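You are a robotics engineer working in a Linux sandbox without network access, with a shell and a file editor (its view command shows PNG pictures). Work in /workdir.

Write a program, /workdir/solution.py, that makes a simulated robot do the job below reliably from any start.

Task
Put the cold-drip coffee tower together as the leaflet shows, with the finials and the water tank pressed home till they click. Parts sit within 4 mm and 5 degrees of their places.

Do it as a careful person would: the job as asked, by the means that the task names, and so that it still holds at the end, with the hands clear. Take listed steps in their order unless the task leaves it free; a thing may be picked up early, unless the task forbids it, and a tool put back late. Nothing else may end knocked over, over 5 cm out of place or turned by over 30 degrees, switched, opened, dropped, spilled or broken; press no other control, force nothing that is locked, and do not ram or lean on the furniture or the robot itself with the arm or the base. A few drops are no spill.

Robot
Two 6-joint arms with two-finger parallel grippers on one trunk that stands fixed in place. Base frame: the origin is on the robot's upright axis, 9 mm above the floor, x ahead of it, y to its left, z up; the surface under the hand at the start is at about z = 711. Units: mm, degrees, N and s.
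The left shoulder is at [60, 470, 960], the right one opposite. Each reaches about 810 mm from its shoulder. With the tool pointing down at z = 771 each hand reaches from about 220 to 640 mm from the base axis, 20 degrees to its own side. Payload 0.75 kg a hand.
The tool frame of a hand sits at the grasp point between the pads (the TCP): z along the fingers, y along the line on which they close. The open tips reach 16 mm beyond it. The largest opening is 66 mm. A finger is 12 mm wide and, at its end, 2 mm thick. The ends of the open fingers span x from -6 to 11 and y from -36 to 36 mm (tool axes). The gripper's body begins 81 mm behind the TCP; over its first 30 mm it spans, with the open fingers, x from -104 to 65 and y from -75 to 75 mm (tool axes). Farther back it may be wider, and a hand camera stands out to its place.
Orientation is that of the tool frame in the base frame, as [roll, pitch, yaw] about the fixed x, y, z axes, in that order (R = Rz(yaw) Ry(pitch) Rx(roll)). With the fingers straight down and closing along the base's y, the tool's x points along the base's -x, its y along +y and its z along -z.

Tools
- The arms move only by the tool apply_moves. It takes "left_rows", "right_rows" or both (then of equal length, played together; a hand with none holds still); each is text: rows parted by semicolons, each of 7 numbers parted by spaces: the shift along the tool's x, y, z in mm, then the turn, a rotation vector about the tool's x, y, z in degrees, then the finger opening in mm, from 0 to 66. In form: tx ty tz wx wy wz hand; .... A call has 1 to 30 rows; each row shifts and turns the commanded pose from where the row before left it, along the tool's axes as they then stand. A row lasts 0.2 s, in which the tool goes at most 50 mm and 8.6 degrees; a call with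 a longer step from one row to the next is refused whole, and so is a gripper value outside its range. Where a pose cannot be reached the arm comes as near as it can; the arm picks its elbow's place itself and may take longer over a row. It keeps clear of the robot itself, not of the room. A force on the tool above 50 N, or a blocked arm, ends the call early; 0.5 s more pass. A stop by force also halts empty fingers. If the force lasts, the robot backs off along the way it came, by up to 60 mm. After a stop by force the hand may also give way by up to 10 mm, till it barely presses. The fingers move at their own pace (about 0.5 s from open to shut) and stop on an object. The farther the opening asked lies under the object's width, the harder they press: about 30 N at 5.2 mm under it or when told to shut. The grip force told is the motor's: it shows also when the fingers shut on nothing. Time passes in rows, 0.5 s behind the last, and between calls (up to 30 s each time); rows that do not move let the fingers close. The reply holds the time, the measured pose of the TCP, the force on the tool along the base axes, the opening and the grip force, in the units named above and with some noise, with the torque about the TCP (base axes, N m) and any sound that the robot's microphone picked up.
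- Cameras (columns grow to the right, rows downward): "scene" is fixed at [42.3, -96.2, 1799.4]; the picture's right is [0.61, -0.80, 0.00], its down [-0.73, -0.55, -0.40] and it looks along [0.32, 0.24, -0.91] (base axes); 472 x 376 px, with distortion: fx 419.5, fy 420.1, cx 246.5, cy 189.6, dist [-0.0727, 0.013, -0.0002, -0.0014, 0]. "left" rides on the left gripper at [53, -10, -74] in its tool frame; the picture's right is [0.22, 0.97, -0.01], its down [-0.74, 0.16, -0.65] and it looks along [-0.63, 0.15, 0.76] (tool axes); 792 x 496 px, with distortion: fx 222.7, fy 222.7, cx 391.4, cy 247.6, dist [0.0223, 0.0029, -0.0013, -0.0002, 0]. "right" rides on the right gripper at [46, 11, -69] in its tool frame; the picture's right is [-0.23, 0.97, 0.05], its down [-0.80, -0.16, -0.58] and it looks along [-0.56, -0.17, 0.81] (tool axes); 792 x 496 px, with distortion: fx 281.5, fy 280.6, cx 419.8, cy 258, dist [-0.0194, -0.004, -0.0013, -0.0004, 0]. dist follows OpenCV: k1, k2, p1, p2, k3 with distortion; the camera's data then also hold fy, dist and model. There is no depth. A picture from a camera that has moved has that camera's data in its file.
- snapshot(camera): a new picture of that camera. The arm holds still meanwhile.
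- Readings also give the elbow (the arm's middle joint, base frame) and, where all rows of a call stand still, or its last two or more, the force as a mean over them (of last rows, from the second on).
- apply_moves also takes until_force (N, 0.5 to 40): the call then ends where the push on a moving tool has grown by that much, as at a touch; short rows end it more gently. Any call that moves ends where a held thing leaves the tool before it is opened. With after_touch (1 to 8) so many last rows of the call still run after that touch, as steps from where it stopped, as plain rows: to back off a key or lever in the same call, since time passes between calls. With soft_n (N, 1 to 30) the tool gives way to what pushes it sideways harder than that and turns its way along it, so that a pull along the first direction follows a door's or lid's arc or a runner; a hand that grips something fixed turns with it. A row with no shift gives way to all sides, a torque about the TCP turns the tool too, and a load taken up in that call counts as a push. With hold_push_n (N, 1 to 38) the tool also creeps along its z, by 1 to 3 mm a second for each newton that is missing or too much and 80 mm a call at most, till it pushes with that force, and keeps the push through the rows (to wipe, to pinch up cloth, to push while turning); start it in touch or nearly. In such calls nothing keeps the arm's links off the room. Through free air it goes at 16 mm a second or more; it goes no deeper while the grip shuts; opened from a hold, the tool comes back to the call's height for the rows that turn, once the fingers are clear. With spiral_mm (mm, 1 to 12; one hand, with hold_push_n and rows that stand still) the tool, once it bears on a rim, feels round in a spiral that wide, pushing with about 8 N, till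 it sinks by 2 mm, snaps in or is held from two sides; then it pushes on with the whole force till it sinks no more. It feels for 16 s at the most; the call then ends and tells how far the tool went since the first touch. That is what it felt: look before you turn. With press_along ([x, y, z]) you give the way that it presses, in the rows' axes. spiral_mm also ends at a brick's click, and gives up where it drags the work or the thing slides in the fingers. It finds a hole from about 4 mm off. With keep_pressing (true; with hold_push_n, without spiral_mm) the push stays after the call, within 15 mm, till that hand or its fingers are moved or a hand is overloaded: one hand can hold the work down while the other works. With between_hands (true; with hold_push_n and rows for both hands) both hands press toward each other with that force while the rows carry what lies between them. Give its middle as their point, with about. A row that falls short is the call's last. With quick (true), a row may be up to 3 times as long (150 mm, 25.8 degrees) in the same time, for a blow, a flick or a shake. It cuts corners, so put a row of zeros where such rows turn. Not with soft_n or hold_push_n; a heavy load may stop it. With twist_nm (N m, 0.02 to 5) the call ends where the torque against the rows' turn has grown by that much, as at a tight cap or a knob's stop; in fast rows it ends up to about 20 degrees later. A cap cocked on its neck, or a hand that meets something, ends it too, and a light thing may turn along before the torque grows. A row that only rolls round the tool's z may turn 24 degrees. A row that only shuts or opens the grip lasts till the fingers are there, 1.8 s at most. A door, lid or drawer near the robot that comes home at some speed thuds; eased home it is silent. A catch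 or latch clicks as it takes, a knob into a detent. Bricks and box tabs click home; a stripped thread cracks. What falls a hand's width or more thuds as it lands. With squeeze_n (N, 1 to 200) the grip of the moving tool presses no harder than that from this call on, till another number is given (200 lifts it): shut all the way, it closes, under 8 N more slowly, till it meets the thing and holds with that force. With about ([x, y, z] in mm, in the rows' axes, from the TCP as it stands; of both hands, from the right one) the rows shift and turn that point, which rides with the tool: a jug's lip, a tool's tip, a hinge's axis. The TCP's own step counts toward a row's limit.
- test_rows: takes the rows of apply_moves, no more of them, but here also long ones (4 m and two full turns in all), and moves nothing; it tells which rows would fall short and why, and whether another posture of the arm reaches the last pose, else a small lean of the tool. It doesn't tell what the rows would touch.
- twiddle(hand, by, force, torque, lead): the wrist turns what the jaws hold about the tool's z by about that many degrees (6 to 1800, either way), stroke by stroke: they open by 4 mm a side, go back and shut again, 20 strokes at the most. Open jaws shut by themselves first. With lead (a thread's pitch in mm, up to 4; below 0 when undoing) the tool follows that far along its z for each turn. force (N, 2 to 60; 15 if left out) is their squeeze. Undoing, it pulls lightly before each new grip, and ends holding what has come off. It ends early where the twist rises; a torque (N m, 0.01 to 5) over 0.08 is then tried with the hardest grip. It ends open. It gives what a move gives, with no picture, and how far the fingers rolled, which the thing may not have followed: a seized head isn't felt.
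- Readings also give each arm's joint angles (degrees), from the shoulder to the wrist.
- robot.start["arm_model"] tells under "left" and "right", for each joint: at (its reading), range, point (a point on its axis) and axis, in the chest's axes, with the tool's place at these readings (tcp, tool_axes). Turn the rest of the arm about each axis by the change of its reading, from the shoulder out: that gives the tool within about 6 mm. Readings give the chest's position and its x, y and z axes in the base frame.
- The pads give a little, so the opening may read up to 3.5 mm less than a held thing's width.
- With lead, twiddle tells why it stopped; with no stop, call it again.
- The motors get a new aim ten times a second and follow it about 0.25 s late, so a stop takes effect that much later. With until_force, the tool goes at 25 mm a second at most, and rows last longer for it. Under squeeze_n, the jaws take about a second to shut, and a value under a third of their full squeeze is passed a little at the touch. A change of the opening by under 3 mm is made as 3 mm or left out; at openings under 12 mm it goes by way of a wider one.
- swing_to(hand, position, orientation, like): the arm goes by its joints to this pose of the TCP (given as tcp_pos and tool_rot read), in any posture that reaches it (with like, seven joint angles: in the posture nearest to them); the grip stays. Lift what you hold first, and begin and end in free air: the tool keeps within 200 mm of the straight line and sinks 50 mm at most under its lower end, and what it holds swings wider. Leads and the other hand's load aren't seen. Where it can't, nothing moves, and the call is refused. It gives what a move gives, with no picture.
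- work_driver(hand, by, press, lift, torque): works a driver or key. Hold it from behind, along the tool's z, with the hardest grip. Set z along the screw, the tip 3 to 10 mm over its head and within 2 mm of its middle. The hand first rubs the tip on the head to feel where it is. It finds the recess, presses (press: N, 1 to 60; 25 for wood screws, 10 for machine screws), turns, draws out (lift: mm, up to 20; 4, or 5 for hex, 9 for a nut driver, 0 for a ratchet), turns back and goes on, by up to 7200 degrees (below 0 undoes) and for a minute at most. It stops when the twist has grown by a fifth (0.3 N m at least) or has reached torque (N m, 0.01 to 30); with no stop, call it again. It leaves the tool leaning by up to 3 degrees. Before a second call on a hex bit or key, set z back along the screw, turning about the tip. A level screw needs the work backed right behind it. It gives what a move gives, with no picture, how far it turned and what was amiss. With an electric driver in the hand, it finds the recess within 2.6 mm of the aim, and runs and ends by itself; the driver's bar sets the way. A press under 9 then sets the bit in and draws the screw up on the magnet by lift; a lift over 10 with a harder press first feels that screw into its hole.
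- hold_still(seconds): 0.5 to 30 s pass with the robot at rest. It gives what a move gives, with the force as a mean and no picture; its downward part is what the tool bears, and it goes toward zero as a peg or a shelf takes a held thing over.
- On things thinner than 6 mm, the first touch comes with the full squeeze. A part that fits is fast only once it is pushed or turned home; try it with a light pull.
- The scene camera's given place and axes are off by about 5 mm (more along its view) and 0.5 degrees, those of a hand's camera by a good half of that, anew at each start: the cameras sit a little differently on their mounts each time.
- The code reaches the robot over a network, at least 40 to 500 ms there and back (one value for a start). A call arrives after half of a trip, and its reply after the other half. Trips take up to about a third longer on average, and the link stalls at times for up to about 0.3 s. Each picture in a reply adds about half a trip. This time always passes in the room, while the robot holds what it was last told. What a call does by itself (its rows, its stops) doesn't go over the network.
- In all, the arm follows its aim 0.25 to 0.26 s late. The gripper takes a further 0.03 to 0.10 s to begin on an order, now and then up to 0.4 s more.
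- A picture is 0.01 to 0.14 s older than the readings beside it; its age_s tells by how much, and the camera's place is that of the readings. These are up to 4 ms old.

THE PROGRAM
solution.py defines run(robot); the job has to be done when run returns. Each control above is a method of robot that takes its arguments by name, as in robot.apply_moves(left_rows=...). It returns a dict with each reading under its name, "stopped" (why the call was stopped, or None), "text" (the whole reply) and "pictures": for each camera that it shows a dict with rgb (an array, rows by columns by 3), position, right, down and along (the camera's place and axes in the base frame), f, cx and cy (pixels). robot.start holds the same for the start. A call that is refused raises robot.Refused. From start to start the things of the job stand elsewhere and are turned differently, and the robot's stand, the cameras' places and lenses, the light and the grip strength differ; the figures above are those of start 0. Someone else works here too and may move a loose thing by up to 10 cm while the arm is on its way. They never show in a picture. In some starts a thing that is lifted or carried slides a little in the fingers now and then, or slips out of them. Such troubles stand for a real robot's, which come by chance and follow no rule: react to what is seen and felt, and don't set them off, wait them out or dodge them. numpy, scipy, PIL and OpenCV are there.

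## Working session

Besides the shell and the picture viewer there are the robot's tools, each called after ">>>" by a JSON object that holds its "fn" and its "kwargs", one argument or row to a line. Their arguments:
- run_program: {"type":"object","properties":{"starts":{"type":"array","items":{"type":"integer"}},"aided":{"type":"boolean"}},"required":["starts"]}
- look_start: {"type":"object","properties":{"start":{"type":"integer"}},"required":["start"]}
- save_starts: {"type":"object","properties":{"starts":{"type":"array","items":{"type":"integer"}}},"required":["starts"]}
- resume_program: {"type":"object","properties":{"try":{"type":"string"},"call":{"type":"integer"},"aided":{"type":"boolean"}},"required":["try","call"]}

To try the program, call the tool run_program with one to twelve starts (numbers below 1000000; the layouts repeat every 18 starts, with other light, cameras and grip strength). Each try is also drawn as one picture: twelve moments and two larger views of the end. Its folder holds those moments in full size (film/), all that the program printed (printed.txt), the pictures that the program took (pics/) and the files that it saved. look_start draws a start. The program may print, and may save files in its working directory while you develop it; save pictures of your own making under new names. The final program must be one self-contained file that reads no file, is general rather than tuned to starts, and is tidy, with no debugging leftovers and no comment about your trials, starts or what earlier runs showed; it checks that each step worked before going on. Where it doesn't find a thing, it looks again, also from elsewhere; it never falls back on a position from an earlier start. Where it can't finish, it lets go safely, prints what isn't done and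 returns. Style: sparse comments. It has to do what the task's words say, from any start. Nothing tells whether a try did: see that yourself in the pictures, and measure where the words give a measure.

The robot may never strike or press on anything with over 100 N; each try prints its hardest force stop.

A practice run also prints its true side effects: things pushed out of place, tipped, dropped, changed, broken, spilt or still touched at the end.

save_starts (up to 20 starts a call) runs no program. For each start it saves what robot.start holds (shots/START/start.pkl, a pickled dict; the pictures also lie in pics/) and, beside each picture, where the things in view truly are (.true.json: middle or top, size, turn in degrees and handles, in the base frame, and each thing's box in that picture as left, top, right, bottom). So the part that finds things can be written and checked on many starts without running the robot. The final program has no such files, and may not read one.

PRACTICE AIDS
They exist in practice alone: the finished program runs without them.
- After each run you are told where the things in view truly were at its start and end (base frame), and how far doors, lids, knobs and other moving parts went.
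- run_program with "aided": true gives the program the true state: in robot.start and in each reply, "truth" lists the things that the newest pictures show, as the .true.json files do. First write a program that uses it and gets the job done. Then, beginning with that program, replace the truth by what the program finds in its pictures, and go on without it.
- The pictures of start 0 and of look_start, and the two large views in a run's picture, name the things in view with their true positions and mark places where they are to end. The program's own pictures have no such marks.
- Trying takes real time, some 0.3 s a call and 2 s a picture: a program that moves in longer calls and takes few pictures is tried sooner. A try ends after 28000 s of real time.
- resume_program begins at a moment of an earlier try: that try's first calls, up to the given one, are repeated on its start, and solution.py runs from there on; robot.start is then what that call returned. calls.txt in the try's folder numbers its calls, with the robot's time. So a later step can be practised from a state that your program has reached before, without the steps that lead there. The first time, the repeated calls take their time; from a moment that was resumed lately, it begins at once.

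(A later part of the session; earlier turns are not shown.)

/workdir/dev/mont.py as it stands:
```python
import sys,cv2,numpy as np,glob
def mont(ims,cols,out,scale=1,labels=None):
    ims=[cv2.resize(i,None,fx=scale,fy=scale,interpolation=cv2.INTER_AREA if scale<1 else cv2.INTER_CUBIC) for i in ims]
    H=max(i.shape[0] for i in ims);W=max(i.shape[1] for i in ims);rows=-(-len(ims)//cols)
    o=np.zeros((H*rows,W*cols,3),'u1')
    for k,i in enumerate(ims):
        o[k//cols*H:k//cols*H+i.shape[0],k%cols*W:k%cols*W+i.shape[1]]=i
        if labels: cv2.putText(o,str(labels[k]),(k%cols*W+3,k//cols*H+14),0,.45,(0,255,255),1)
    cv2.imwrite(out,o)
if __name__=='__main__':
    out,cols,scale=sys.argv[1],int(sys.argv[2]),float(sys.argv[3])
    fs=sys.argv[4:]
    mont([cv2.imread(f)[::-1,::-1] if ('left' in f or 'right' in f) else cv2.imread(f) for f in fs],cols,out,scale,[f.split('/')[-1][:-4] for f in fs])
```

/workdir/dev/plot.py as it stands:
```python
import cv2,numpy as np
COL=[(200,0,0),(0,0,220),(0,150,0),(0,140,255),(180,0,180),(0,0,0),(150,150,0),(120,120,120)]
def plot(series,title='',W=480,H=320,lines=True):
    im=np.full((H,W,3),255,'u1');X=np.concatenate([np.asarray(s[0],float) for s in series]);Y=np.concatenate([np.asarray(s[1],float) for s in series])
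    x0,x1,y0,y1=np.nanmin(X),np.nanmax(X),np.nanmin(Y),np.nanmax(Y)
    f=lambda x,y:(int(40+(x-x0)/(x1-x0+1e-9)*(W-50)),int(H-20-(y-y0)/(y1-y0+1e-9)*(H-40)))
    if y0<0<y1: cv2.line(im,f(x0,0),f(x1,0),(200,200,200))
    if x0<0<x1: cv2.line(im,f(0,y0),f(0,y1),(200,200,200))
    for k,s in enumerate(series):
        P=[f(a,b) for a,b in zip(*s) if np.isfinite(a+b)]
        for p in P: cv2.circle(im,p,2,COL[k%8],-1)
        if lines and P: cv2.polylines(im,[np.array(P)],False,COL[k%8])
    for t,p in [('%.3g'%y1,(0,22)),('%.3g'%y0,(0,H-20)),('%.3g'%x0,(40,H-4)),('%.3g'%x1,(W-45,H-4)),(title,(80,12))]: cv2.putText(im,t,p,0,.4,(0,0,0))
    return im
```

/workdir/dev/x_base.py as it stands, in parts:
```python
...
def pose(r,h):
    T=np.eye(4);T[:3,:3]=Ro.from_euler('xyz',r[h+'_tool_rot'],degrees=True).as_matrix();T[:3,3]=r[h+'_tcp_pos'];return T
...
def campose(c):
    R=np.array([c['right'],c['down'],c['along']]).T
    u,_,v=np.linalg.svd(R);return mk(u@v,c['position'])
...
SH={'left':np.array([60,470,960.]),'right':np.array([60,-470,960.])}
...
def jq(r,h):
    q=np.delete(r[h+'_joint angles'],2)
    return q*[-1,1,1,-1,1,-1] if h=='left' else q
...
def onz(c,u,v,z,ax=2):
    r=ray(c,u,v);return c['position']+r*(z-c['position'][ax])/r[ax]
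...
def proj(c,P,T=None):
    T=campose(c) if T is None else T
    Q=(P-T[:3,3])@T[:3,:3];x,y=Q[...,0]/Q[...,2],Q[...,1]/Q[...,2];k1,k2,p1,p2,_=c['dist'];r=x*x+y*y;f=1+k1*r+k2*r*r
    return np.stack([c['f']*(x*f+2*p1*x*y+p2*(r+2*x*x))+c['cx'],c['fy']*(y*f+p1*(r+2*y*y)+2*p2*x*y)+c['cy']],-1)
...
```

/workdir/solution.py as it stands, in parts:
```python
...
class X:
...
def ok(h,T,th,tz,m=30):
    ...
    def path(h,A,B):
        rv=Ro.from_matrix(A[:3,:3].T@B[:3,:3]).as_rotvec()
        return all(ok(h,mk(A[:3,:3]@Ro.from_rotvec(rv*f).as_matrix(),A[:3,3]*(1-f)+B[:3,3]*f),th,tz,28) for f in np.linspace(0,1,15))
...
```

View /workdir/v/a.png

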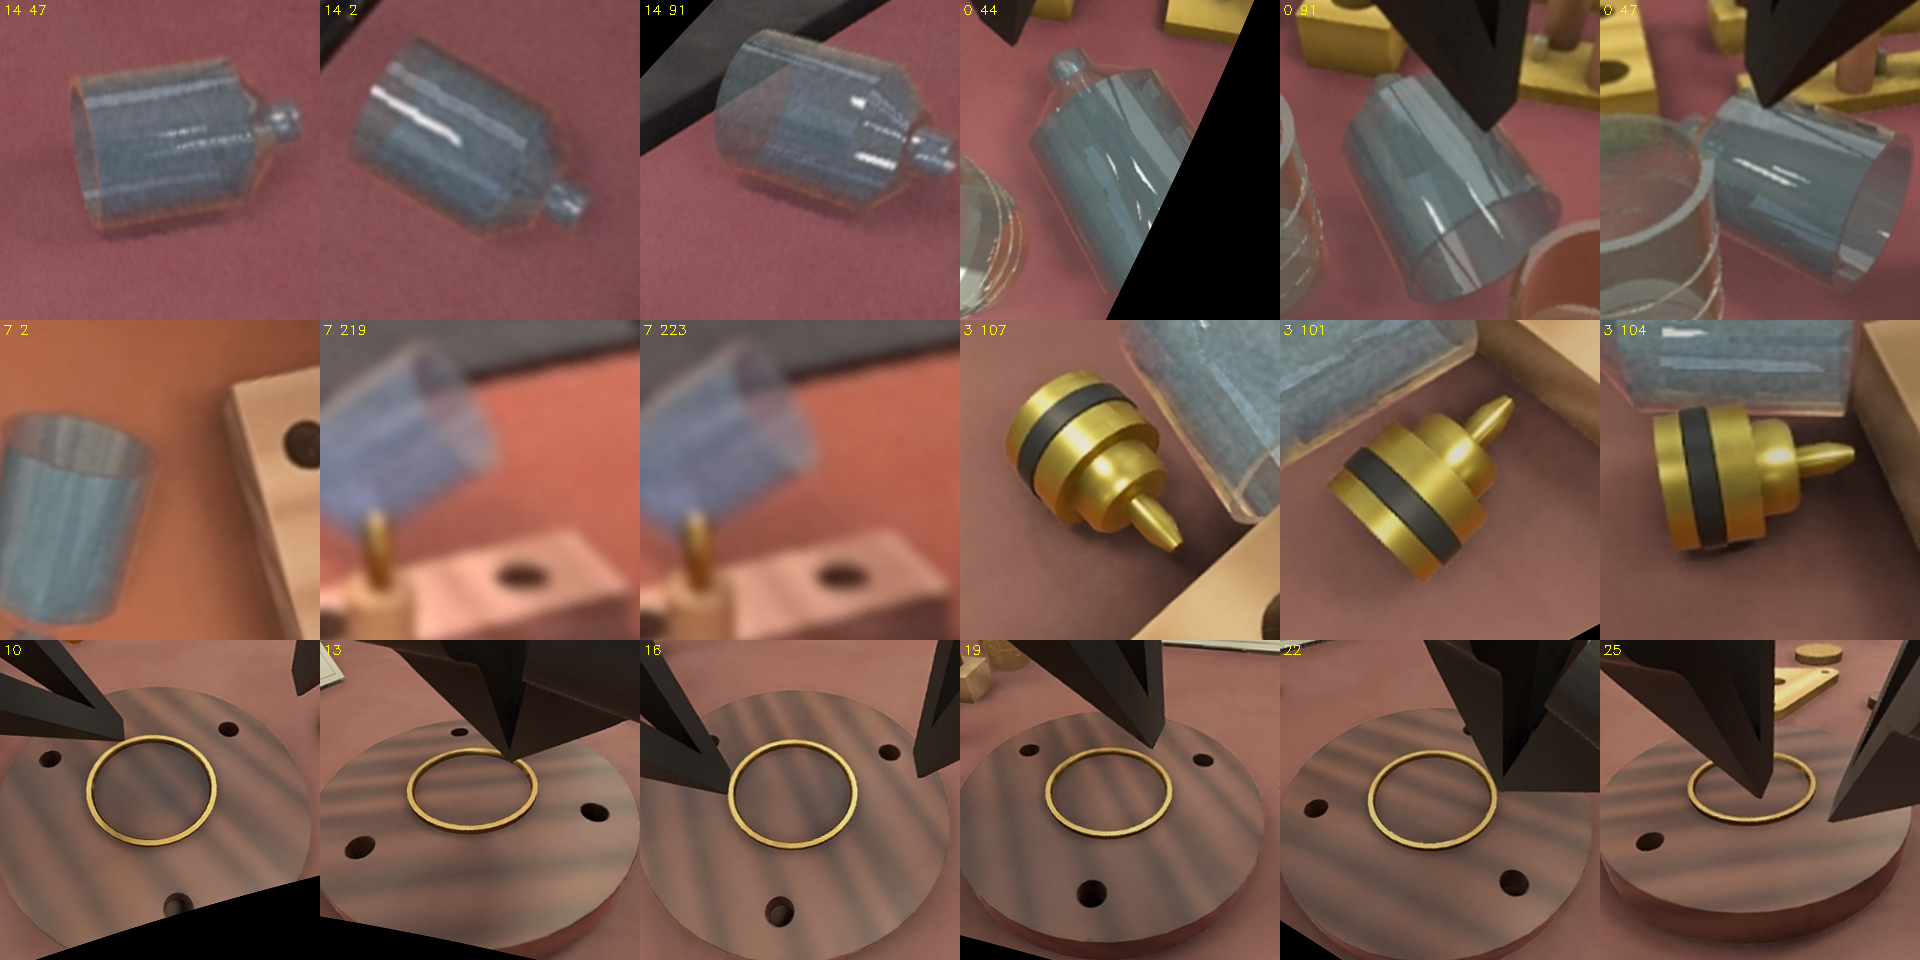

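View /workdir/v/b.png

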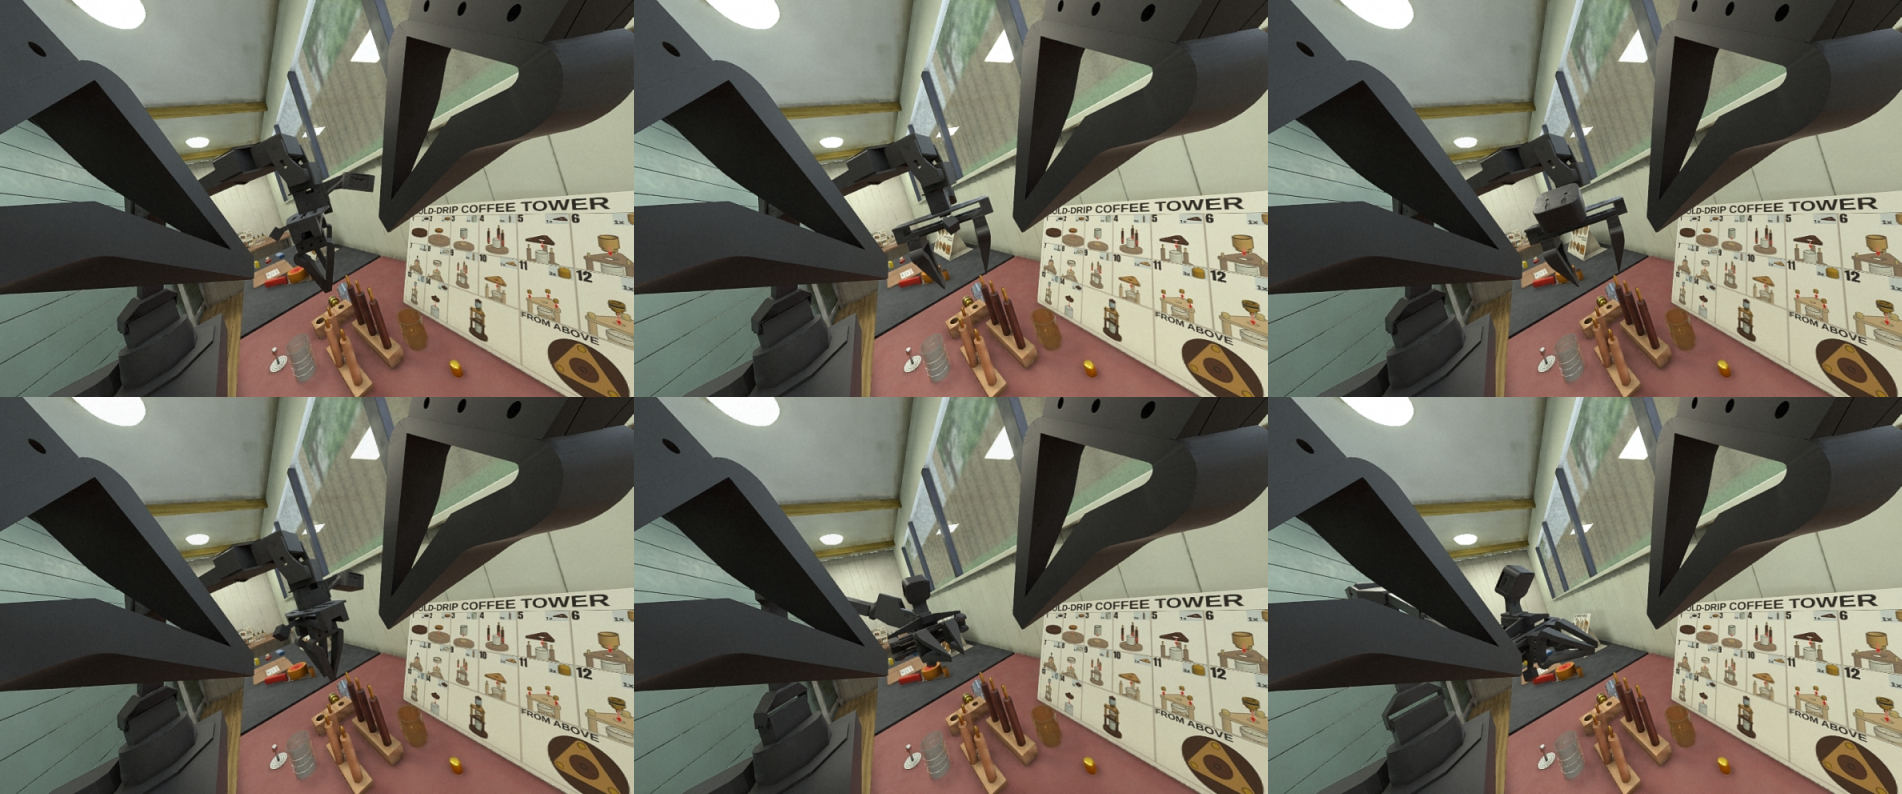

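```bash
cd /workdir; python3 - <<'E'
import sys,json,collections;sys.path.insert(0,'/workdir/dev')
from x_base import *
from mont import mont
out={}
for s in (14,16,9,3,0,7):
    L=pickle.load(open(f'/workdir/runs/007_start{s}/log.pkl','rb'));V=[];prev=None;hist={h:[] for h in SH}
    for i,(t,r,c) in enumerate(L):
        if 'left_tcp_pos' in r:
            last=r
            for h in SH: hist[h].append(jq(r,h))
        for h,p in r['pictures'].items():
            v=dict(i=i,tag=t,h=h,pic=p,truth=r.get('truth'))
            if h!='scene': v.update(T=pose(last,h),q=jq(last,h),w=last[h+'_grip_width'],cmd=c[h],hist=np.array(hist[h]))
            V.append(v)
    pickle.dump(V,open(f'dev/views{s}.pkl','wb'))
    print(s,collections.Counter((v['h'][0],round(v.get('w',0))) for v in V))
ims=[]
for w in (66,20):
    A=np.array([v['pic']['rgb'] for v in V if v['h']=='left' and abs(v['w']-w)<1.5]).astype('f4')
    im=((A.mean(0)/160).clip(0,1)**.6*255).astype('u1')[...,::-1];im=cv2.resize(im,None,fx=2,fy=2,interpolation=cv2.INTER_CUBIC)[300:]
    ims.append(im)
mont(ims,1,'v/a.png')
E
```

```text
14 Counter({('r', 66): 26, ('l', 66): 24, ('r', 0): 4, ('l', 40): 3, ('r', 20): 3, ('s', 0): 2, ('l', 0): 2, ('l', 20): 1, ('r', 40): 1})
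16 Counter({('r', 66): 32, ('l', 66): 21, ('l', 0): 5, ('l', 40): 3, ('s', 0): 2, ('r', 20): 2, ('l', 20): 1})
9 Counter({('r', 66): 31, ('l', 66): 23, ('l', 20): 3, ('l', 0): 3, ('r', 0): 3, ('s', 0): 2, ('r', 20): 2, ('l', 40): 1, ('r', 40): 1})
3 Counter({('r', 66): 27, ('l', 66): 26, ('l', 40): 4, ('r', 40): 3, ('s', 0): 2, ('l', 0): 2, ('l', 20): 1, ('r', 20): 1})
0 Counter({('r', 66): 29, ('l', 66): 23, ('l', 40): 4, ('s', 0): 2, ('r', 0): 2, ('r', 40): 2, ('l', 0): 1, ('l', 65): 1, ('l', 20): 1, ('r', 20): 1})
7 Counter({('r', 66): 28, ('l', 66): 24, ('l', 20): 3, ('r', 0): 3, ('s', 0): 2, ('l', 40): 2, ('r', 40): 2, ('l', 0): 1, ('r', 20): 1})
```

View /workdir/v/a.png

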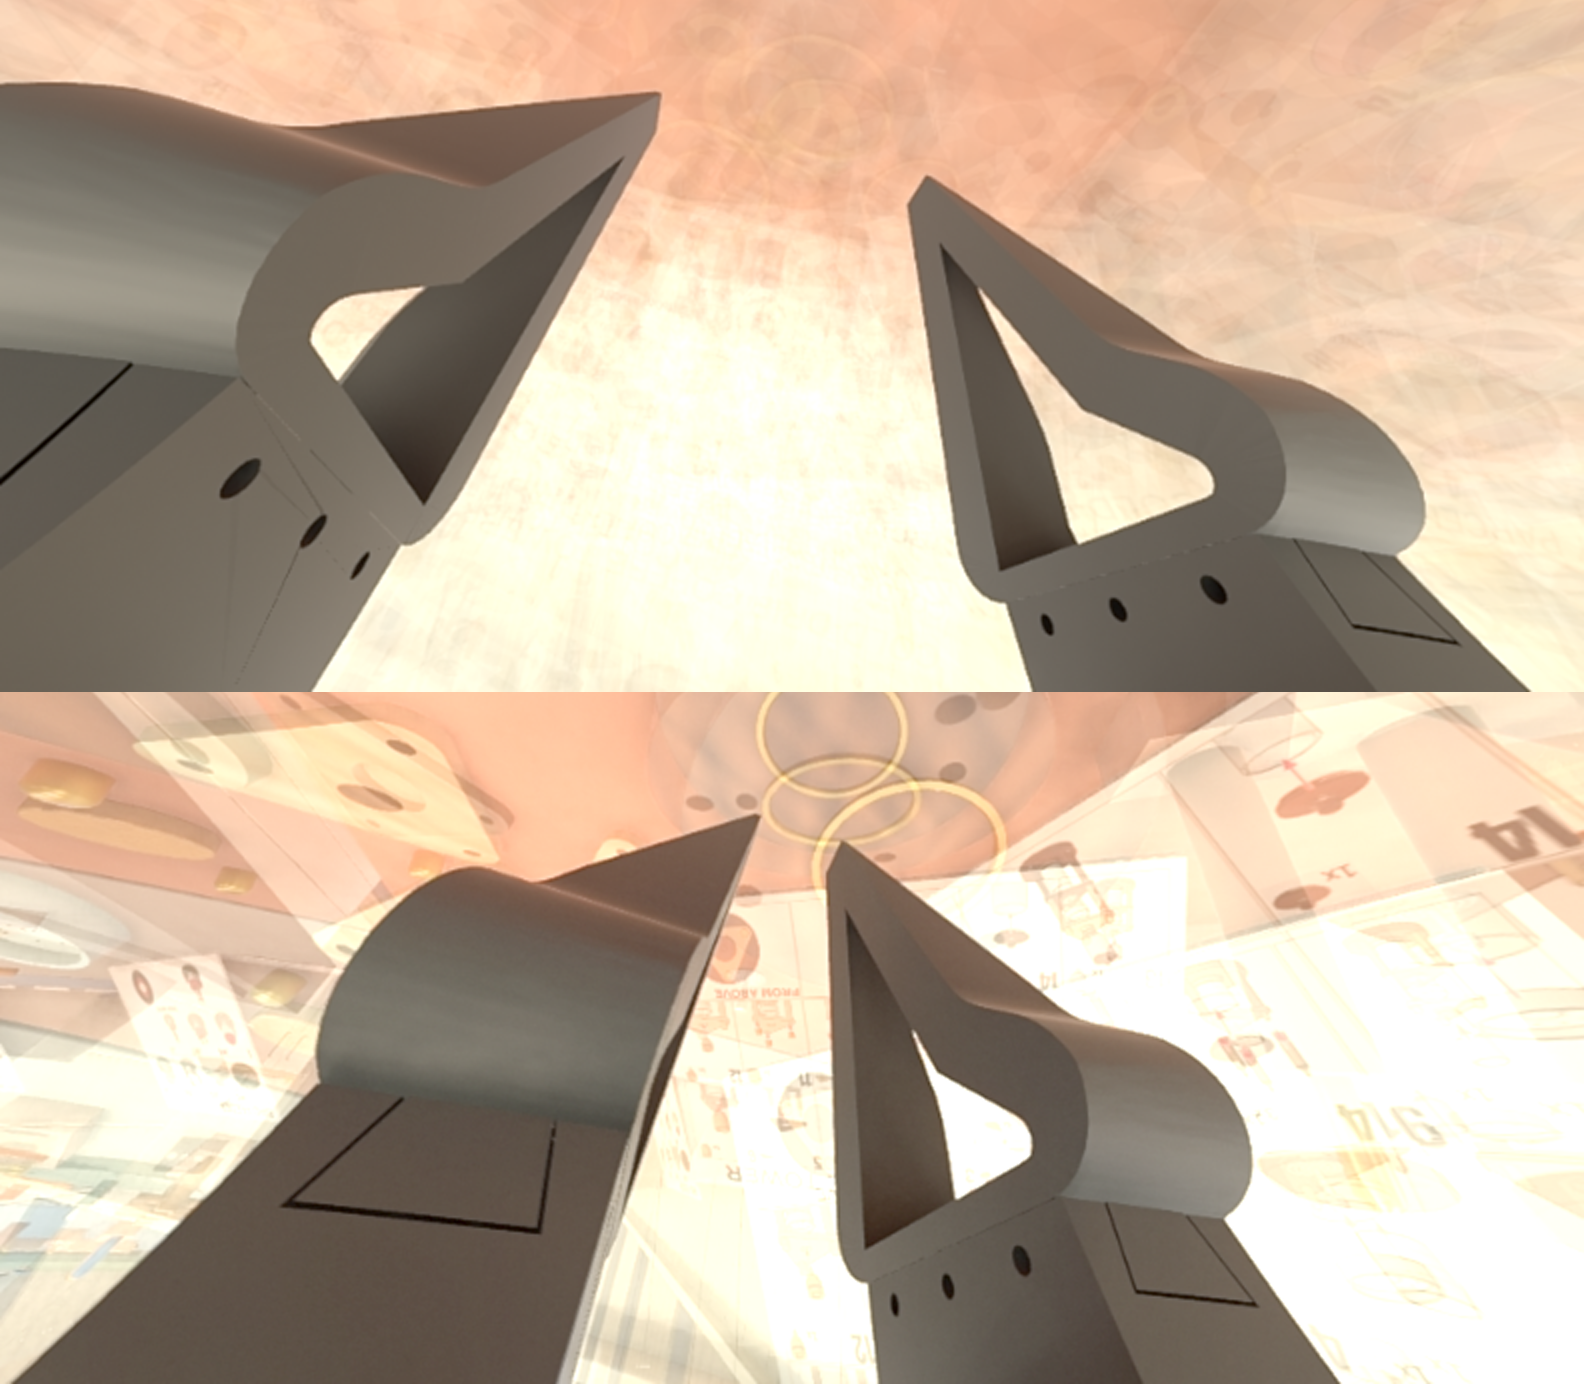

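```bash
cd /workdir; python3 - <<'E'
import sys,json,collections;sys.path.insert(0,'/workdir/dev')
from x_base import *
from scipy.optimize import least_squares
V=pickle.load(open('dev/views7.pkl','rb'))
VV=[v for v in V if v['h']=='left']
Ms=np.array([np.linalg.inv(v['T'])@campose(v['pic']) for v in VV]);print(Ms[:,:3,3].mean(0),Ms[:,:3,3].std(0),np.degrees(Ms[:,:3,:3].std(0)).max(),sorted(set(v['w'] for v in VV)))
M=Ms.mean(0);c=VV[0]['pic']
D={'tip+':[(660,93),(927,176),(759,814),(842,841)],'tip-':[(657,131),(908,206),None,(826,874)],'apex':[(623,157),(940,243),None,(846,909)],'ibase':[(426,505),(1000,571),None,(865,1248)],
'root-':[(403,545),(1005,602),None,(868,1282)],'knee':[(490,186),(1108,343),(706,937),(964,1001)],'root+':[(243,378),(1252,534),(630,1131),(1057,1197)],'rootout':[None,(1396,555),(322,1084),(1224,1218)],
's1':[(240,478),(1213,590),None,(1021,1261)],'s2':[(313,531),(1118,609),None,(948,1286)],'s3':[(360,565),(1047,624),None,(894,1304)],'iknee':[(463,282),(1084,409),None,(938,1071)],'b1':[None,(1354,626),(540,1231),(1137,1292)],'b2':[None,(1460,644),(284,1205),(1257,1305)]}
W=[-33.05,33.05,-10,10]
uv=lambda p,k:np.array([p[0]/2-.25,(p[1]+300-692*(k>1))/2-.25])
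def res(x):
    Mm=M.copy();Mm[1,3]+=x[0];Mm[:3,:3]=Ro.from_rotvec([x[1],0,x[2]],degrees=True).as_matrix()@M[:3,:3];r=[]
    for P,L in zip(x[3:].reshape(-1,3),D.values()):
        for k,p in enumerate(L):
            if p: r+=list(proj(c,np.array([P[0],W[k]+np.sign(W[k])*P[1],P[2]]),Mm)-uv(p,k))
    res.M=Mm;return r
o=least_squares(res,np.r_[0,0,0,np.tile([0,0,-20.],len(D))]);print(o.x[:3],np.std(o.fun))
for n,P in zip(D,o.x[3:].reshape(-1,3)): print(n,P)
M=res.M;cc=dict(c,position=M[:3,3],right=M[:3,0],down=M[:3,1],along=M[:3,2])
for p in [(960,560),(975,592),(1160,358),(1215,380),(1265,420),(1285,470),(1275,515),(1032,690),(1375,690)]: print(p,onz(cc,*uv(p,1),33.05+o.x[3:].reshape(-1,3)[3,1],1))
for p,k in [((290,127),0),((1200,357),1),((540,882),2),((1067,1018),3)]: print([ (onz(cc,*uv(p,k),xx,0)-[0,W[k],0]) for xx in (13,15,17)])
E
```

```text
[ 46.45 -16.45 -70.43] [0.19 0.13 0.17] 0.046305958184138 [0.0, 20.0, 20.4, 40.0, 65.9]
[-0.8   0.07 -0.1 ] 0.5244828593755001
tip+ [ 3.86  0.64 18.04]
tip- [-5.03 -0.29 16.04]
apex [-2.59  2.29 -0.41]
ibase [-21.04   7.02 -54.63]
root- [-22.7    7.59 -58.04]
knee [ 14.78   5.98 -37.09]
root+ [ 14.47   8.21 -57.94]
rootout [ 14.95  26.87 -58.09]
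s1 [  7.49   8.33 -61.04]
s2 [ -4.31   8.08 -61.06]
s3 [-16.2    7.88 -61.06]
iknee [  6.43   6.05 -42.4 ]
b1 [ 14.9   11.44 -63.96]
b2 [ 14.78  23.92 -63.98]
(960, 560) [-30.3   40.07 -51.58]
(975, 592) [-28.49  40.07 -56.03]
(1160, 358) [ 18.57  40.07 -41.64]
(1215, 380) [ 21.81  40.07 -46.29]
(1265, 420) [ 22.89  40.07 -51.06]
(1285, 470) [ 21.21  40.07 -54.89]
(1275, 515) [ 17.86  40.07 -57.51]
(1032, 690) [-22.03  40.07 -66.69]
(1375, 690) [ 15.32  40.07 -67.43]
[array([ 13.  , -27.09, -33.35]), array([ 15.  , -24.53, -35.56]), array([ 17.  , -21.97, -37.78])]
[array([ 13.  ,  28.82, -33.56]), array([ 15.  ,  24.09, -35.77]), array([ 17.  ,  19.36, -37.97])]
[array([ 13.  , -25.47, -33.31]), array([ 15.  , -24.38, -35.53]), array([ 17.  , -23.29, -37.75])]
[array([ 13.  ,  25.79, -34.02]), array([ 15.  ,  22.62, -36.19]), array([ 17.  ,  19.45, -38.37])]
```

```bash
mkdir -p /workdir/src; cd /workdir
cat > src/a_geom.py <<'E'
import itertools

import cv2
import numpy as np
from scipy.spatial import ConvexHull
from scipy.spatial.transform import Rotation

HANDS = ("left", "right")
SHOULDER = {"left": np.array([60.0, 470.0, 960.0]), "right": np.array([60.0, -470.0, 960.0])}
UPPER_ARM, ELBOW_BEND, FOREARM, HAND_LENGTH = 305.94, np.arctan2(60, 300), 300.0, 199.7
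UP = np.array([0.0, 0.0, 1.0])
DEG = np.pi / 180
norm = np.linalg.norm


# ---------------------------------------------------------------- geometry

def frame(rot=None, pos=(0, 0, 0)):
    out = np.eye(4)
    if rot is not None:
        out[:3, :3] = rot
    out[:3, 3] = pos
    return out


def inverse(pose):
    return frame(pose[:3, :3].T, -pose[:3, :3].T @ pose[:3, 3])


def apply(pose, points):
    return np.asarray(points, float) @ pose[:3, :3].T + pose[:3, 3]


def unapply(pose, points):
    return (points - pose[:3, 3]) @ pose[:3, :3]


def turn(vector):
    return cv2.Rodrigues(np.asarray(vector, float))[0]


def turn_of(rot):
    return Rotation.from_matrix(rot).as_rotvec()


def rot_z(angle):
    return turn([0, 0, angle])


def rot_y(angle):
    return turn([0, angle, 0])


def unit(v):
    return v / (norm(v, axis=-1, keepdims=True) + 1e-12)


def shifted(pose, by):
    return frame(pose[:3, :3], pose[:3, 3] + by)


def nudged(pose, step):
    return frame(turn(step[3:]) @ pose[:3, :3], pose[:3, 3] + step[:3])


def gap(a, b):
    return np.r_[b[:3, 3] - a[:3, 3], turn_of(b[:3, :3] @ a[:3, :3].T)]


def lever(arm):
    """Maps a small motion about one point to the same motion about that point plus arm."""
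    out = np.eye(6)
    out[:3, 3:] = np.cross(arm, np.eye(3))
    return out


def tool_rot(heading, tilt, roll=0.0):
    return rot_z(heading) @ rot_y(np.pi - tilt) @ rot_z(roll)


def bearing(v):
    return np.arctan2(v[1], v[0])


def wrap(angle, period=2 * np.pi):
    return (angle + period / 2) % period - period / 2


def chain(side, q):
    """Tool pose, and a point and the axis of each joint."""
    waist = rot_z(q[0])
    elbow = SHOULDER[side] + waist @ rot_y(q[1] + ELBOW_BEND)[:, 2] * UPPER_ARM
    fore = waist @ rot_y(q[1] + q[2]) @ rot_z(q[3])
    wrist = elbow + fore[:, 2] * FOREARM
    rot = fore @ rot_y(q[4]) @ rot_z(q[5])
    points = np.array([SHOULDER[side], SHOULDER[side], elbow, wrist, wrist, wrist])
    axes = np.array([UP, waist[:, 1], waist[:, 1], fore[:, 2], fore[:, 1], rot[:, 2]])
    return frame(rot, wrist + rot[:, 2] * HAND_LENGTH), points, axes


def jacobian(side, q):
    pose, points, axes = chain(side, q)
    return np.vstack([np.cross(axes, pose[:3, 3] - points).T, axes.T])


def joints(side, pose):
    wrist = pose[:3, 3] - pose[:3, 2] * HAND_LENGTH - SHOULDER[side]
    span, lean = norm(wrist), np.arctan2(np.hypot(*wrist[:2]), wrist[2])
    upper = lean - np.arccos(min(1, (UPPER_ARM ** 2 + span ** 2 - FOREARM ** 2) / (2 * UPPER_ARM * span)))
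    fore = lean + np.arccos(min(1, (FOREARM ** 2 + span ** 2 - UPPER_ARM ** 2) / (2 * FOREARM * span)))
    m = (rot_z(bearing(wrist)) @ rot_y(fore)).T @ pose[:3, :3]
    return np.array([bearing(wrist), upper - ELBOW_BEND, fore - upper + ELBOW_BEND,
                     np.arctan2(m[1, 2], m[0, 2]), np.arccos(min(1, m[2, 2])), np.arctan2(m[2, 1], -m[2, 0])])

E
cat > src/b_shapes.py <<'E'

# ---------------------------------------------------------------- shapes

POST_CIRCLE = 62.0
CORNERS = POST_CIRCLE * np.array([[np.cos(a), np.sin(a), 0] for a in np.radians([90, 210, 330])])


def circle(radius, z, centre=(0, 0, 0)):
    a = np.linspace(0, 2 * np.pi, int(np.clip(radius * 3, 24, 160)), endpoint=False)
    out = np.c_[np.cos(a), np.sin(a), 0 * a]
    return centre + out * radius + z * UP, np.cross(UP, out)


def segment(a, b, step=2.5):
    a, b = np.asarray(a, float), np.asarray(b, float)
    n = max(1, int(norm(b - a) / step))
    return a + np.outer((np.arange(n) + 0.5) / n, b - a), np.tile(unit(b - a), (n, 1))


def joined(curves):
    return (np.vstack([c[0] for c in curves]), np.vstack([c[1] for c in curves]),
            np.concatenate([np.full(len(c[0]), i) for i, c in enumerate(curves)]))


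class Turned:
    """A solid of revolution. Its profile runs (radius, z, shows as an edge) from the foot to the top."""

    def __init__(self, profile, clear=False, holes=None):
        self.profile = np.array(profile, float)
        self.clear = clear
        self.radius, self.height = self.profile[:, :2].max(0)
        self.curves = [circle(r, z) for r, z, shows in self.profile if shows]
        if holes:
            self.curves += [circle(*holes, corner) for corner in CORNERS]
        a, b = self.profile[:-1, :2], self.profile[1:, :2]
        self.walls = [(p, q) for p, q in zip(a, b) if q[1] - p[1] > 1.5]

    def edges(self, eye):
        curves = list(self.curves)
        for (r0, z0), (r1, z1) in self.walls:
            cosine = (r0 + (r1 - r0) * (eye[2] - z0) / (z1 - z0)) / (np.hypot(*eye[:2]) + 1e-6)
            for sign in (-1, 1):
                if abs(cosine) < 0.97:
                    out = rot_z(bearing(eye) + sign * np.arccos(cosine))[:, 0]
                    curves.append(segment(out * r0 + z0 * UP, out * r1 + z1 * UP))
                else:
                    curves.append((np.zeros((0, 3)),) * 2)
        return joined(curves)

    def hides(self, points, eye):
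        (r0, z0), (dr, dz) = self.profile[:-1, :2].T, np.diff(self.profile[:, :2], axis=0).T
        d = unit(eye - points)
        pz, vz = points[:, 2:], d[:, 2:] + 1e-9
        aa, ab, bb = ((u[:, :2] * v[:, :2]).sum(1)[:, None] for u, v in ((d, d), (d, points), (points, points)))
        flat = dz == 0
        t = (z0[flat] - pz) / vz
        along = (np.sqrt(np.abs(aa * t * t + 2 * ab * t + bb)) - r0[flat]) / dr[flat]
        hit = ((t > 0.8) & (along > 0) & (along < 1)).any(1)
        r0, z0, dr, dz = r0[~flat], z0[~flat], dr[~flat], dz[~flat]
        m, n = dr / dz * vz, r0 - 0.03 * np.sign(dz) + dr / dz * (pz - z0)
        a, b, c = aa - m * m + 1e-12, ab - m * n, bb - n * n
        disc = b * b - a * c
        for sign in (-1, 1):
            t = (sign * np.sqrt(np.abs(disc)) - b) / a
            along = (pz + t * vz - z0) / dz
            hit |= ((disc > 0) & (t > 0.8) & (along > 0) & (along < 1)).any(1)
        return hit


class Shelf:
    """A triangle with round corners, a hole at each corner and one in the middle."""

    clear, height, corner, radius = False, 10.0, 15.0, POST_CIRCLE + 15.0

    def __init__(self, bore):
        self.bore = bore
        self.curves = []
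        for z in (0, self.height):
            for a, b, c in (np.roll(CORNERS, k, 0) for k in range(3)):
                out = -unit(c) * self.corner + z * UP
                points, tangents = circle(self.corner, z, a)
                keep = (points - a) @ unit(a) > self.corner / 2
                self.curves += [segment(a + out, b + out), (points[keep], tangents[keep])]
            self.curves.append(circle(bore, z))
        self.curves += [circle(5.2, self.height, corner) for corner in CORNERS]

    def edges(self, eye):
        return joined(self.curves)

    def outside(self, points):
        """Signed distance in the shelf's plane."""
        p = points[..., None, :2] - CORNERS[:, :2]
        side = (np.roll(CORNERS, 1, 0) - CORNERS)[:, :2]
        along = np.clip((p * side).sum(-1) / (3 * POST_CIRCLE ** 2), 0, 1)
        d = norm(p - along[..., None] * side, axis=-1).min(-1)
        inner = (points[..., :2] @ CORNERS[:, :2].T).min(-1) > -POST_CIRCLE ** 2 / 2
        return np.maximum(np.where(inner, -d, d) - self.corner, self.bore - norm(points[..., :2], axis=-1))

    def hides(self, points, eye):
        d = unit(eye - points)
        t = (np.linspace(0, self.height, 4) - points[:, 2:]) / (d[:, 2:] + 1e-9)
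        return ((t > 0.8) & (self.outside(points[:, None] + t[..., None] * d[:, None]) < 0)).any(1)


SHAPES = {
    "base": Turned([(0, 0, 0), (82, 0, 1), (82, 22, 1), (34.5, 22, 0), (34.5, 25, 1), (31.5, 25, 1), (31.5, 22, 0), (0, 22, 0)], holes=(5.6, 22)),
    "coaster": Turned([(0, 0, 0), (30, 0, 1), (30, 12, 1), (0, 12, 0)]),
    "beaker": Turned([(0, 0, 0), (28, 0, 1), (28, 72, 1), (25.5, 72, 1), (25.5, 3, 1), (0, 3, 0)], clear=True),
    "long post": Turned([(0, 0, 0), (5, 0, 1), (5, 12, 0), (10, 12, 1), (10, 128, 1), (4.2, 128, 1), (4.2, 148, 0), (2, 153, 1), (0, 153, 0)]),
    "filter shelf": Shelf(20.0),
    "cup": Turned([(0, 0, 0), (19.5, 0, 1), (19.5, 14, 0), (27, 14, 1), (27, 66, 1), (24.5, 66, 1), (24.5, 17, 0), (0, 17, 0)], clear=True),
    "sieve": Turned([(0, 0, 0), (22.4, 0, 0), (22.4, 2, 1), (3, 2, 0), (3, 32, 0), (6.5, 32, 1), (6.5, 42, 1), (5, 43.5, 0), (0, 43.5, 0)]),
    "spreader": Turned([(0, 0, 0), (30, 0, 1), (30, 16.8, 1), (27.5, 16.8, 1), (27.5, 7, 0), (0, 7, 0)]),
    "short post": Turned([(0, 0, 0), (10, 0, 1), (10, 88, 1), (4.2, 88, 1), (4.2, 105, 0), (2, 110, 1), (0, 110, 0)]),
    "valve shelf": Shelf(12.0),
    "finial": Turned([(0, 0, 0), (9, 0, 1), (9, 15, 0), (7.5, 17.5, 1), (0, 18, 0)]),
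    "valve": Turned([(0, 0, 0), (2, 0, 1), (4, 7, 0), (4, 16, 0), (11, 17, 1), (11, 27, 0), (16.5, 27, 1), (16.5, 37, 1), (16.5, 43, 1), (16.5, 48, 1), (9, 48, 1), (9, 34, 0), (0, 34, 0)]),
    "tank": Turned([(0, 0, 0), (8, 0, 1), (8, 14, 0), (27, 30, 0), (27, 95, 1), (24.5, 95, 1), (24.5, 30, 0), (0, 14, 0)], clear=True),
    "lid": Turned([(0, 0, 0), (24, 0, 0), (24, 5, 0), (30, 5, 1), (30, 10, 1), (4, 10, 0), (4, 18, 0), (8, 18, 1), (8, 27, 1), (0, 28, 0)]),
}


class Convex:
    def __init__(self, corners):
        self.corners = np.array(corners, float)
        self.planes = np.unique(ConvexHull(self.corners).equations.round(5), axis=0)

    def hides(self, points, eye, margin):
        at_eye = self.planes[:, :3] @ eye + self.planes[:, 3] - margin
        rate = (points - eye) @ self.planes[:, :3].T + 1e-9
        t = -at_eye / rate
        return np.where(rate < 0, t, 0).max(1) < np.where(rate > 0, t, 1).min(1).clip(max=1)


def block(x, y, z):
    return Convex(list(itertools.product(x, y, z)))


# The finger on the tool's +y side, with the grip shut.
FINGER = [Convex([(4, 0.5, 17), (-5, -0.3, 15), (4, 2, 17), (-5, 2, 15), (15, 6, -38), (15, 24, -37),
                  (-30, 7, -53), (-24, 24, -37), (-30, 26, -53)]),
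          Convex([(x, y, z) for y in (7, 27) for x, z in
                  ((15, -39), (22, -47), (23, -53), (18, -59), (-28, -59), (-30, -53))]),
          block((-23, 15), (8, 27), (-58, -90))]
E
cat > src/c_view.py <<'E'

# ---------------------------------------------------------------- pictures

def camera_pose(picture):
    u, _, v = np.linalg.svd(np.array([picture["right"], picture["down"], picture["along"]]).T)
    return frame(u @ v, picture["position"])


def sample(image, uv):
    flat = uv.reshape(-1, 2).astype(np.float32)
    flat = np.vstack([flat, np.zeros((-len(flat) % 1024 or 1024, 2), np.float32)]).reshape(-1, 1024, 2)
    out = cv2.remap(image, flat, None, cv2.INTER_LINEAR).reshape(-1, *image.shape[2:])
    return out[:uv.size // 2].reshape(uv.shape[:-1] + image.shape[2:])


class View:
    """One picture, its lens and its edges."""

    def __init__(self, camera, picture):
        self.camera = camera
        self.stated = camera_pose(picture)
        self.pose = self.stated
        self.rgb = np.asarray(picture["rgb"])
        self.size = np.array(self.rgb.shape[1::-1])
        self.focal = np.array([picture["f"], picture.get("fy", picture["f"])])
        self.centre = np.array([picture["cx"], picture["cy"]])
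        self.dist = picture.get("dist", np.zeros(5))
        self.cache = {}

    def project(self, points):
        p = unapply(self.pose, points)
        depth = np.maximum(p[..., 2], 1e-3)
        x, y = (p[..., 0] / depth).clip(-2.6, 2.6), (p[..., 1] / depth).clip(-1.8, 1.8)
        k1, k2, p1, p2, k3 = self.dist
        r2 = x * x + y * y
        limited = np.minimum(r2, 1.3 * ((self.size / 2 / self.focal) ** 2).sum())
        k = 1 + limited * (k1 + limited * (k2 + limited * k3))
        return np.stack([x * k + 2 * p1 * x * y + p2 * (r2 + 2 * x * x),
                         y * k + p1 * (r2 + 2 * y * y) + 2 * p2 * x * y], -1) * self.focal + self.centre

    def inside(self, uv, border=4):
        return ((uv > border) & (uv < self.size - 1 - border)).all(-1)

    def normals(self, points, tangents):
        d = self.project(points + 0.2 * tangents) - self.project(points - 0.2 * tangents)
        return unit(d[..., ::-1] * [1, -1])

    def sensitivity(self, points, normals):
        """Pixels along the normals for each millimetre that the points move."""
        moved = self.project(points[:, None] + 0.05 * np.eye(3)) - self.project(points)[:, None]
        return (moved * normals[:, None]).sum(-1) / 0.05

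    def gradients(self):
        if "gradients" not in self.cache:
            mix = np.array([[0.58, 0.58, 0.58], [1.0, -1.0, 0], [0.58, 0.58, -1.16]], np.float32)
            image = cv2.GaussianBlur(16 * np.sqrt(self.rgb.astype(np.float32) + 12) @ mix.T, (0, 0), 0.7)
            gx, gy = (cv2.Scharr(image, -1, *d) / 32 for d in ((1, 0), (0, 1)))
            size = np.sqrt((gx * gx + gy * gy).sum(2))[self.rgb.max(2) > 70]
            noise = max(0.6, np.percentile(size, 35)) if size.size else 1.0
            self.cache["gradients"] = gx / noise, gy / noise
        return self.cache["gradients"]

    def edge_field(self, blur):
        """Thin edges as (cos, sin) of twice their normal's angle, spread by blur pixels."""
        if "thin" not in self.cache:
            gx, gy = self.gradients()
            field = cv2.GaussianBlur(np.dstack([(gx * gx - gy * gy).sum(2), 2 * (gx * gy).sum(2)]), (0, 0), 0.6)
            power = norm(field, axis=2)
            angle = np.arctan2(field[..., 1], field[..., 0]) / 2
            grid = np.dstack(np.meshgrid(*(np.arange(n, dtype=np.float32) for n in self.size)))
            step = np.dstack([np.cos(angle), np.sin(angle)])
            ridge = (power >= sample(power, grid + step)) & (power >= sample(power, grid - step))
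            self.cache["thin"] = (field * (ridge / (power + 12))[..., None]).astype(np.float32)
        if blur not in self.cache:
            field = cv2.GaussianBlur(self.cache["thin"], (0, 0), blur) * (2.5 * blur)
            self.cache[blur] = field / np.maximum(1, norm(field, axis=2, keepdims=True))
        return self.cache[blur]

    def support(self, uv, normals, blur):
        field = sample(self.edge_field(blur), uv)
        nx, ny = normals[..., 0], normals[..., 1]
        return field[..., 0] * (nx * nx - ny * ny) + field[..., 1] * 2 * nx * ny

    def crossings(self, uv, normals, reach, keep=4):
        """Offsets and strengths of the edges that cross each normal."""
        offsets = np.arange(-reach, reach + 0.1, 0.5)
        tangents = normals[:, ::-1] * [1, -1]
        at = (uv[:, None, None] + offsets[:, None, None] * normals[:, None, None]
              + np.array([-1.5, 0, 1.5])[:, None] * tangents[:, None, None])
        gx, gy = (sample(g, at).mean(2) for g in self.gradients())
        nx, ny = normals[:, :1, None], normals[:, 1:, None]
        across, along = norm(gx * nx + gy * ny, axis=2), norm(gx * ny - gy * nx, axis=2)
        a, b, c = across[:, :-2], across[:, 1:-1], across[:, 2:]
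        strength = np.where((b > a) & (b >= c) & (b > 1.6) & (along[:, 1:-1] < 0.35 * b + 0.7), b, 0)
        place = offsets[1:-1] + 0.25 * (a - c) / np.minimum(a - 2 * b + c, -1e-6) * (strength > 0)
        best = np.argsort(-np.minimum(strength, 6) / (2 + np.abs(place)), axis=1)[:, :keep]
        return np.take_along_axis(place, best, 1), np.take_along_axis(strength, best, 1)

E
cat > dev/build.py <<'E'
import glob,sys
def text(extra=()):
    return ''.join(open(f).read() for f in sorted(glob.glob('/workdir/src/*.py'))+list(extra))
if __name__=='__main__':
    open('/workdir/solution.py','w').write(text(sys.argv[1:]))
E
cat > dev/lib.py <<'E'
import sys,glob,pickle,json,time,collections
sys.path.insert(0,'/workdir/dev')
for _f in sorted(glob.glob('/workdir/src/*.py')): exec(compile(open(_f).read(),_f,'exec'))
from mont import mont
from plot import plot
np.set_printoptions(precision=2,suppress=True,linewidth=200)
NAME={'tower base':'base','cork coaster':'coaster','coffee beaker':'beaker','long tower post':'long post','short tower post':'short post','filter shelf':'filter shelf','valve shelf':'valve shelf','grounds cup':'cup','steel sieve':'sieve','drip spreader':'spreader','drip valve':'valve','tank lid':'lid','brass finial':'finial','water tank':'tank'}
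SCALE=dict(zip([0,1,2,3,4,5,6,7,8,9,10,11,13,14,15,16,17],np.array([1.034, 0.968, 0.979, 0.983, 0.982, 1.041, 1.034, 1.011, 0.964, 0.914, 0.934, 0.923, 1.032, 0.998, 0.929, 1.043, 0.918])*170/164))
def vcrop(v,at,half,n=380,axes=None):
    at=np.array(at,float);z=unit(at-v.pose[:3,3]);x=unit(np.cross(z,UP));y=np.cross(z,x)
    if axes is not None: x,y=axes
    g=np.linspace(-half,half,n);uv=v.project(at+g[None,:,None]*x+g[:,None,None]*y).astype('f4')
    im=cv2.remap(np.ascontiguousarray(v.rgb[...,::-1]),uv,None,cv2.INTER_CUBIC)
    e=v.pose[:3,3].copy();nn=np.cross(x,y)
    def to(P):
        d=P-e;Q=e+d*(((at-e)@nn)/(d@nn))[:,None]-at;return (np.c_[Q@x,Q@y]/half+1)*(n-1)/2
    return im,to
def dots(im,uv,col,r=1):
    for p in uv:
        if np.abs(p).max()<1e4: cv2.circle(im,(int(p[0]*16),int(p[1]*16)),int(r*16),col,-1,cv2.LINE_AA,4)
E
cat > dev/ba0.py <<'E'
from lib import *
MIR=np.diag([1,-1,1.])
def load(s):
    V=pickle.load(open(f'/workdir/dev/views{s}.pkl','rb'));th=json.load(open(f'/workdir/runs/007_start{s}/things.json'));sc=SCALE[s%18]
    z0=np.mean([t['centre'][2]-SHAPES[NAME[t['name']]].height*sc/2 for t in th if 'post' not in t['name'] and not t['tilt']]);B=[]
    for t in th:
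        n=NAME[t['name']]
        if t['tilt'] or (s==3 and n=='beaker'): continue
        T=frame(rot_z(t['yaw']*DEG),t['centre']);T[2,3]=z0+{'long post':8,'short post':10}.get(n,0)*sc
        if 'shelf' in n: T=T@frame(None,[0,-15.5*sc,0])
        B.append([n,T])
    return V,B,sc,z0
def samples(v,B,sc,hand,w,spacing=4):
    eye=v.pose[:3,3];out=[]
    for k,(n,T) in enumerate(B):
        P,t,g=SHAPES[n].edges(unapply(T,eye)/sc);P=apply(T,P*sc);t=t@T[:3,:3].T
        uv=v.project(P);ok=v.inside(uv)&(unapply(v.pose,P)[:,2]>20)
        if n=='long post': ok&=P[:,2]>T[2,3]+11.9*sc
        L=np.cumsum(np.r_[0,np.minimum(norm(np.diff(uv,axis=0),axis=1),spacing)])//spacing
        ok&=np.r_[True,np.diff(L)>0]
        out.append((P[ok],t[ok],g[ok],np.full(ok.sum(),k)))
    P,t,g,b=[np.concatenate(x) for x in zip(*out)];hid=np.zeros(len(P),bool)
    d=unit(P-eye)
    for n,T in B:
        S=SHAPES[n]
        if S.clear: continue
        c=apply(T,UP*S.height*sc/2)-eye;m=(norm(np.cross(d,c),axis=1)<np.hypot(S.radius,S.height/2)*sc)&(d@c>0)&~hid
        if m.any(): hid[m]=S.hides(unapply(T,P[m])/sc,unapply(T,eye)/sc)
    if hand is not None:
        for sg in(1,-1):
            f=lambda p:unapply(hand,p)*[1,sg,1]-[0,w/2,0]
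            for C in FINGER: hid|=C.hides(f(P),f(eye),3)
    return P[~hid],t[~hid],g[~hid],b[~hid]
def assoc(off,st,pred,sig):
    w=np.minimum(st,10)**.7*np.exp(-.5*((off-pred[:,None])/sig)**2);k=w.argmax(1);i=np.arange(len(k));r=off[i,k]-pred;s=st[i,k]
    return r,(s*s/(s*s+16))/(1+(r/sig*1.5)**2)**2
def fit(v,d,B,sc):
    M=inverse(v.stated)@d['T'] if 'T' in d else None;hand=lambda:None if M is None else v.pose@M
    P,t,g,b=samples(v,B,sc,hand(),d.get('w'),6);best=(-9,)
    if len(P)<20: return None
    uv=v.project(P);n=v.normals(P,t);P0=v.pose
    Ju=[]
    for e in np.eye(3): v.pose=P0@frame(turn(e*DEG));Ju.append(v.project(P)-uv)
    G=np.array(list(itertools.product(np.arange(-6,6.1,.6),np.arange(-6,6.1,.6),np.arange(-6,6.1,1))))
    S=v.support(uv+np.einsum('gk,knd->gnd',G,np.array(Ju)),n,2.5).mean(1)
    for trial in range(4):
        k=S.argmax();v.pose=P0@frame(turn(G[k]*DEG));S[norm(G-G[k],axis=1)<2]=-1
        for sig in (6,4,2.5,1.5,1):
            P,t,g,b=samples(v,B,sc,hand(),d.get('w'));n=v.normals(P,t);off,st=v.crossings(v.project(P),n,int(2*sig+2));gs=v.sensitivity(P,n);J=-np.c_[gs,np.cross(P-v.pose[:3,3],gs)];x=np.zeros(6)
            for it in range(5):
                r,w=assoc(off,st,J@x,sig);H=J.T@(J*w[:,None])+np.diag([.05]*3+[500]*3);x+=np.linalg.solve(H,J.T@(w*r))
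            v.pose=nudged(v.pose,x)
        if w.sum()>best[0]: best=(w.sum(),v.pose,w.mean(),H)
        if w.mean()>.42: break
    v.pose=best[1];return best
if __name__=='__main__':
  for s in map(int,sys.argv[1:]):
    V,B,sc,z0=load(s);R=[];t0=time.time()
    for d in V:
        v=View(d['h'],d['pic']);R.append(fit(v,d,B,sc))
    pickle.dump(R,open(f'/workdir/dev/fit{s}.pkl','wb'));print(s,time.time()-t0,np.array([r[2] if r else 0 for r in R]))
E
cd dev; export OMP_NUM_THREADS=1 OPENBLAS_NUM_THREADS=1; python3 ba0.py 14 && python3 - <<'E'
from ba0 import *
V,B,sc,z0=load(14);R=pickle.load(open('fit14.pkl','rb'));ims=[]
for i in (3,4,8,20):
    d=V[i];v=View(d['h'],d['pic']);v.pose=R[i][1];P,t,g,b=samples(v,B,sc,v.pose@inverse(v.stated)@d['T'],d['w']);im=cv2.resize(v.rgb[...,::-1],None,fx=1.25,fy=1.25);dots(im,(v.project(P)+.5)*1.25-.5,(0,255,0),.6);ims.append(im[::-1,::-1]);print(gap(v.stated,v.pose)/[1,1,1,DEG,DEG,DEG])
mont(ims,2,'../v/a.png')
E
```

```text
14 26.49559187889099 [0.41 0.48 0.33 0.35 0.43 0.4  0.49 0.58 0.46 0.43 0.56 0.54 0.46 0.43 0.52 0.41 0.26 0.31 0.33 0.36 0.31 0.4  0.37 0.4  0.37 0.37 0.33 0.35 0.46 0.31 0.32 0.24 0.4  0.52 0.4  0.44 0.33 0.34 0.35
 0.37 0.47 0.4  0.51 0.42 0.49 0.4  0.59 0.3  0.41 0.27 0.46 0.4  0.45 0.44 0.67 0.58 0.5  0.44 0.47 0.31 0.31 0.31 0.31 0.32 0.32 0.31]
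[ 2.22 -0.33 10.28 -1.33  0.36  3.63]
[-6.84  5.25 -0.7  -0.57 -0.66 -2.12]
[ 4.76 -5.    1.94 -1.05  1.36  3.64]
[ 1.69 -6.85  1.86 -1.86  2.24  3.34]
```

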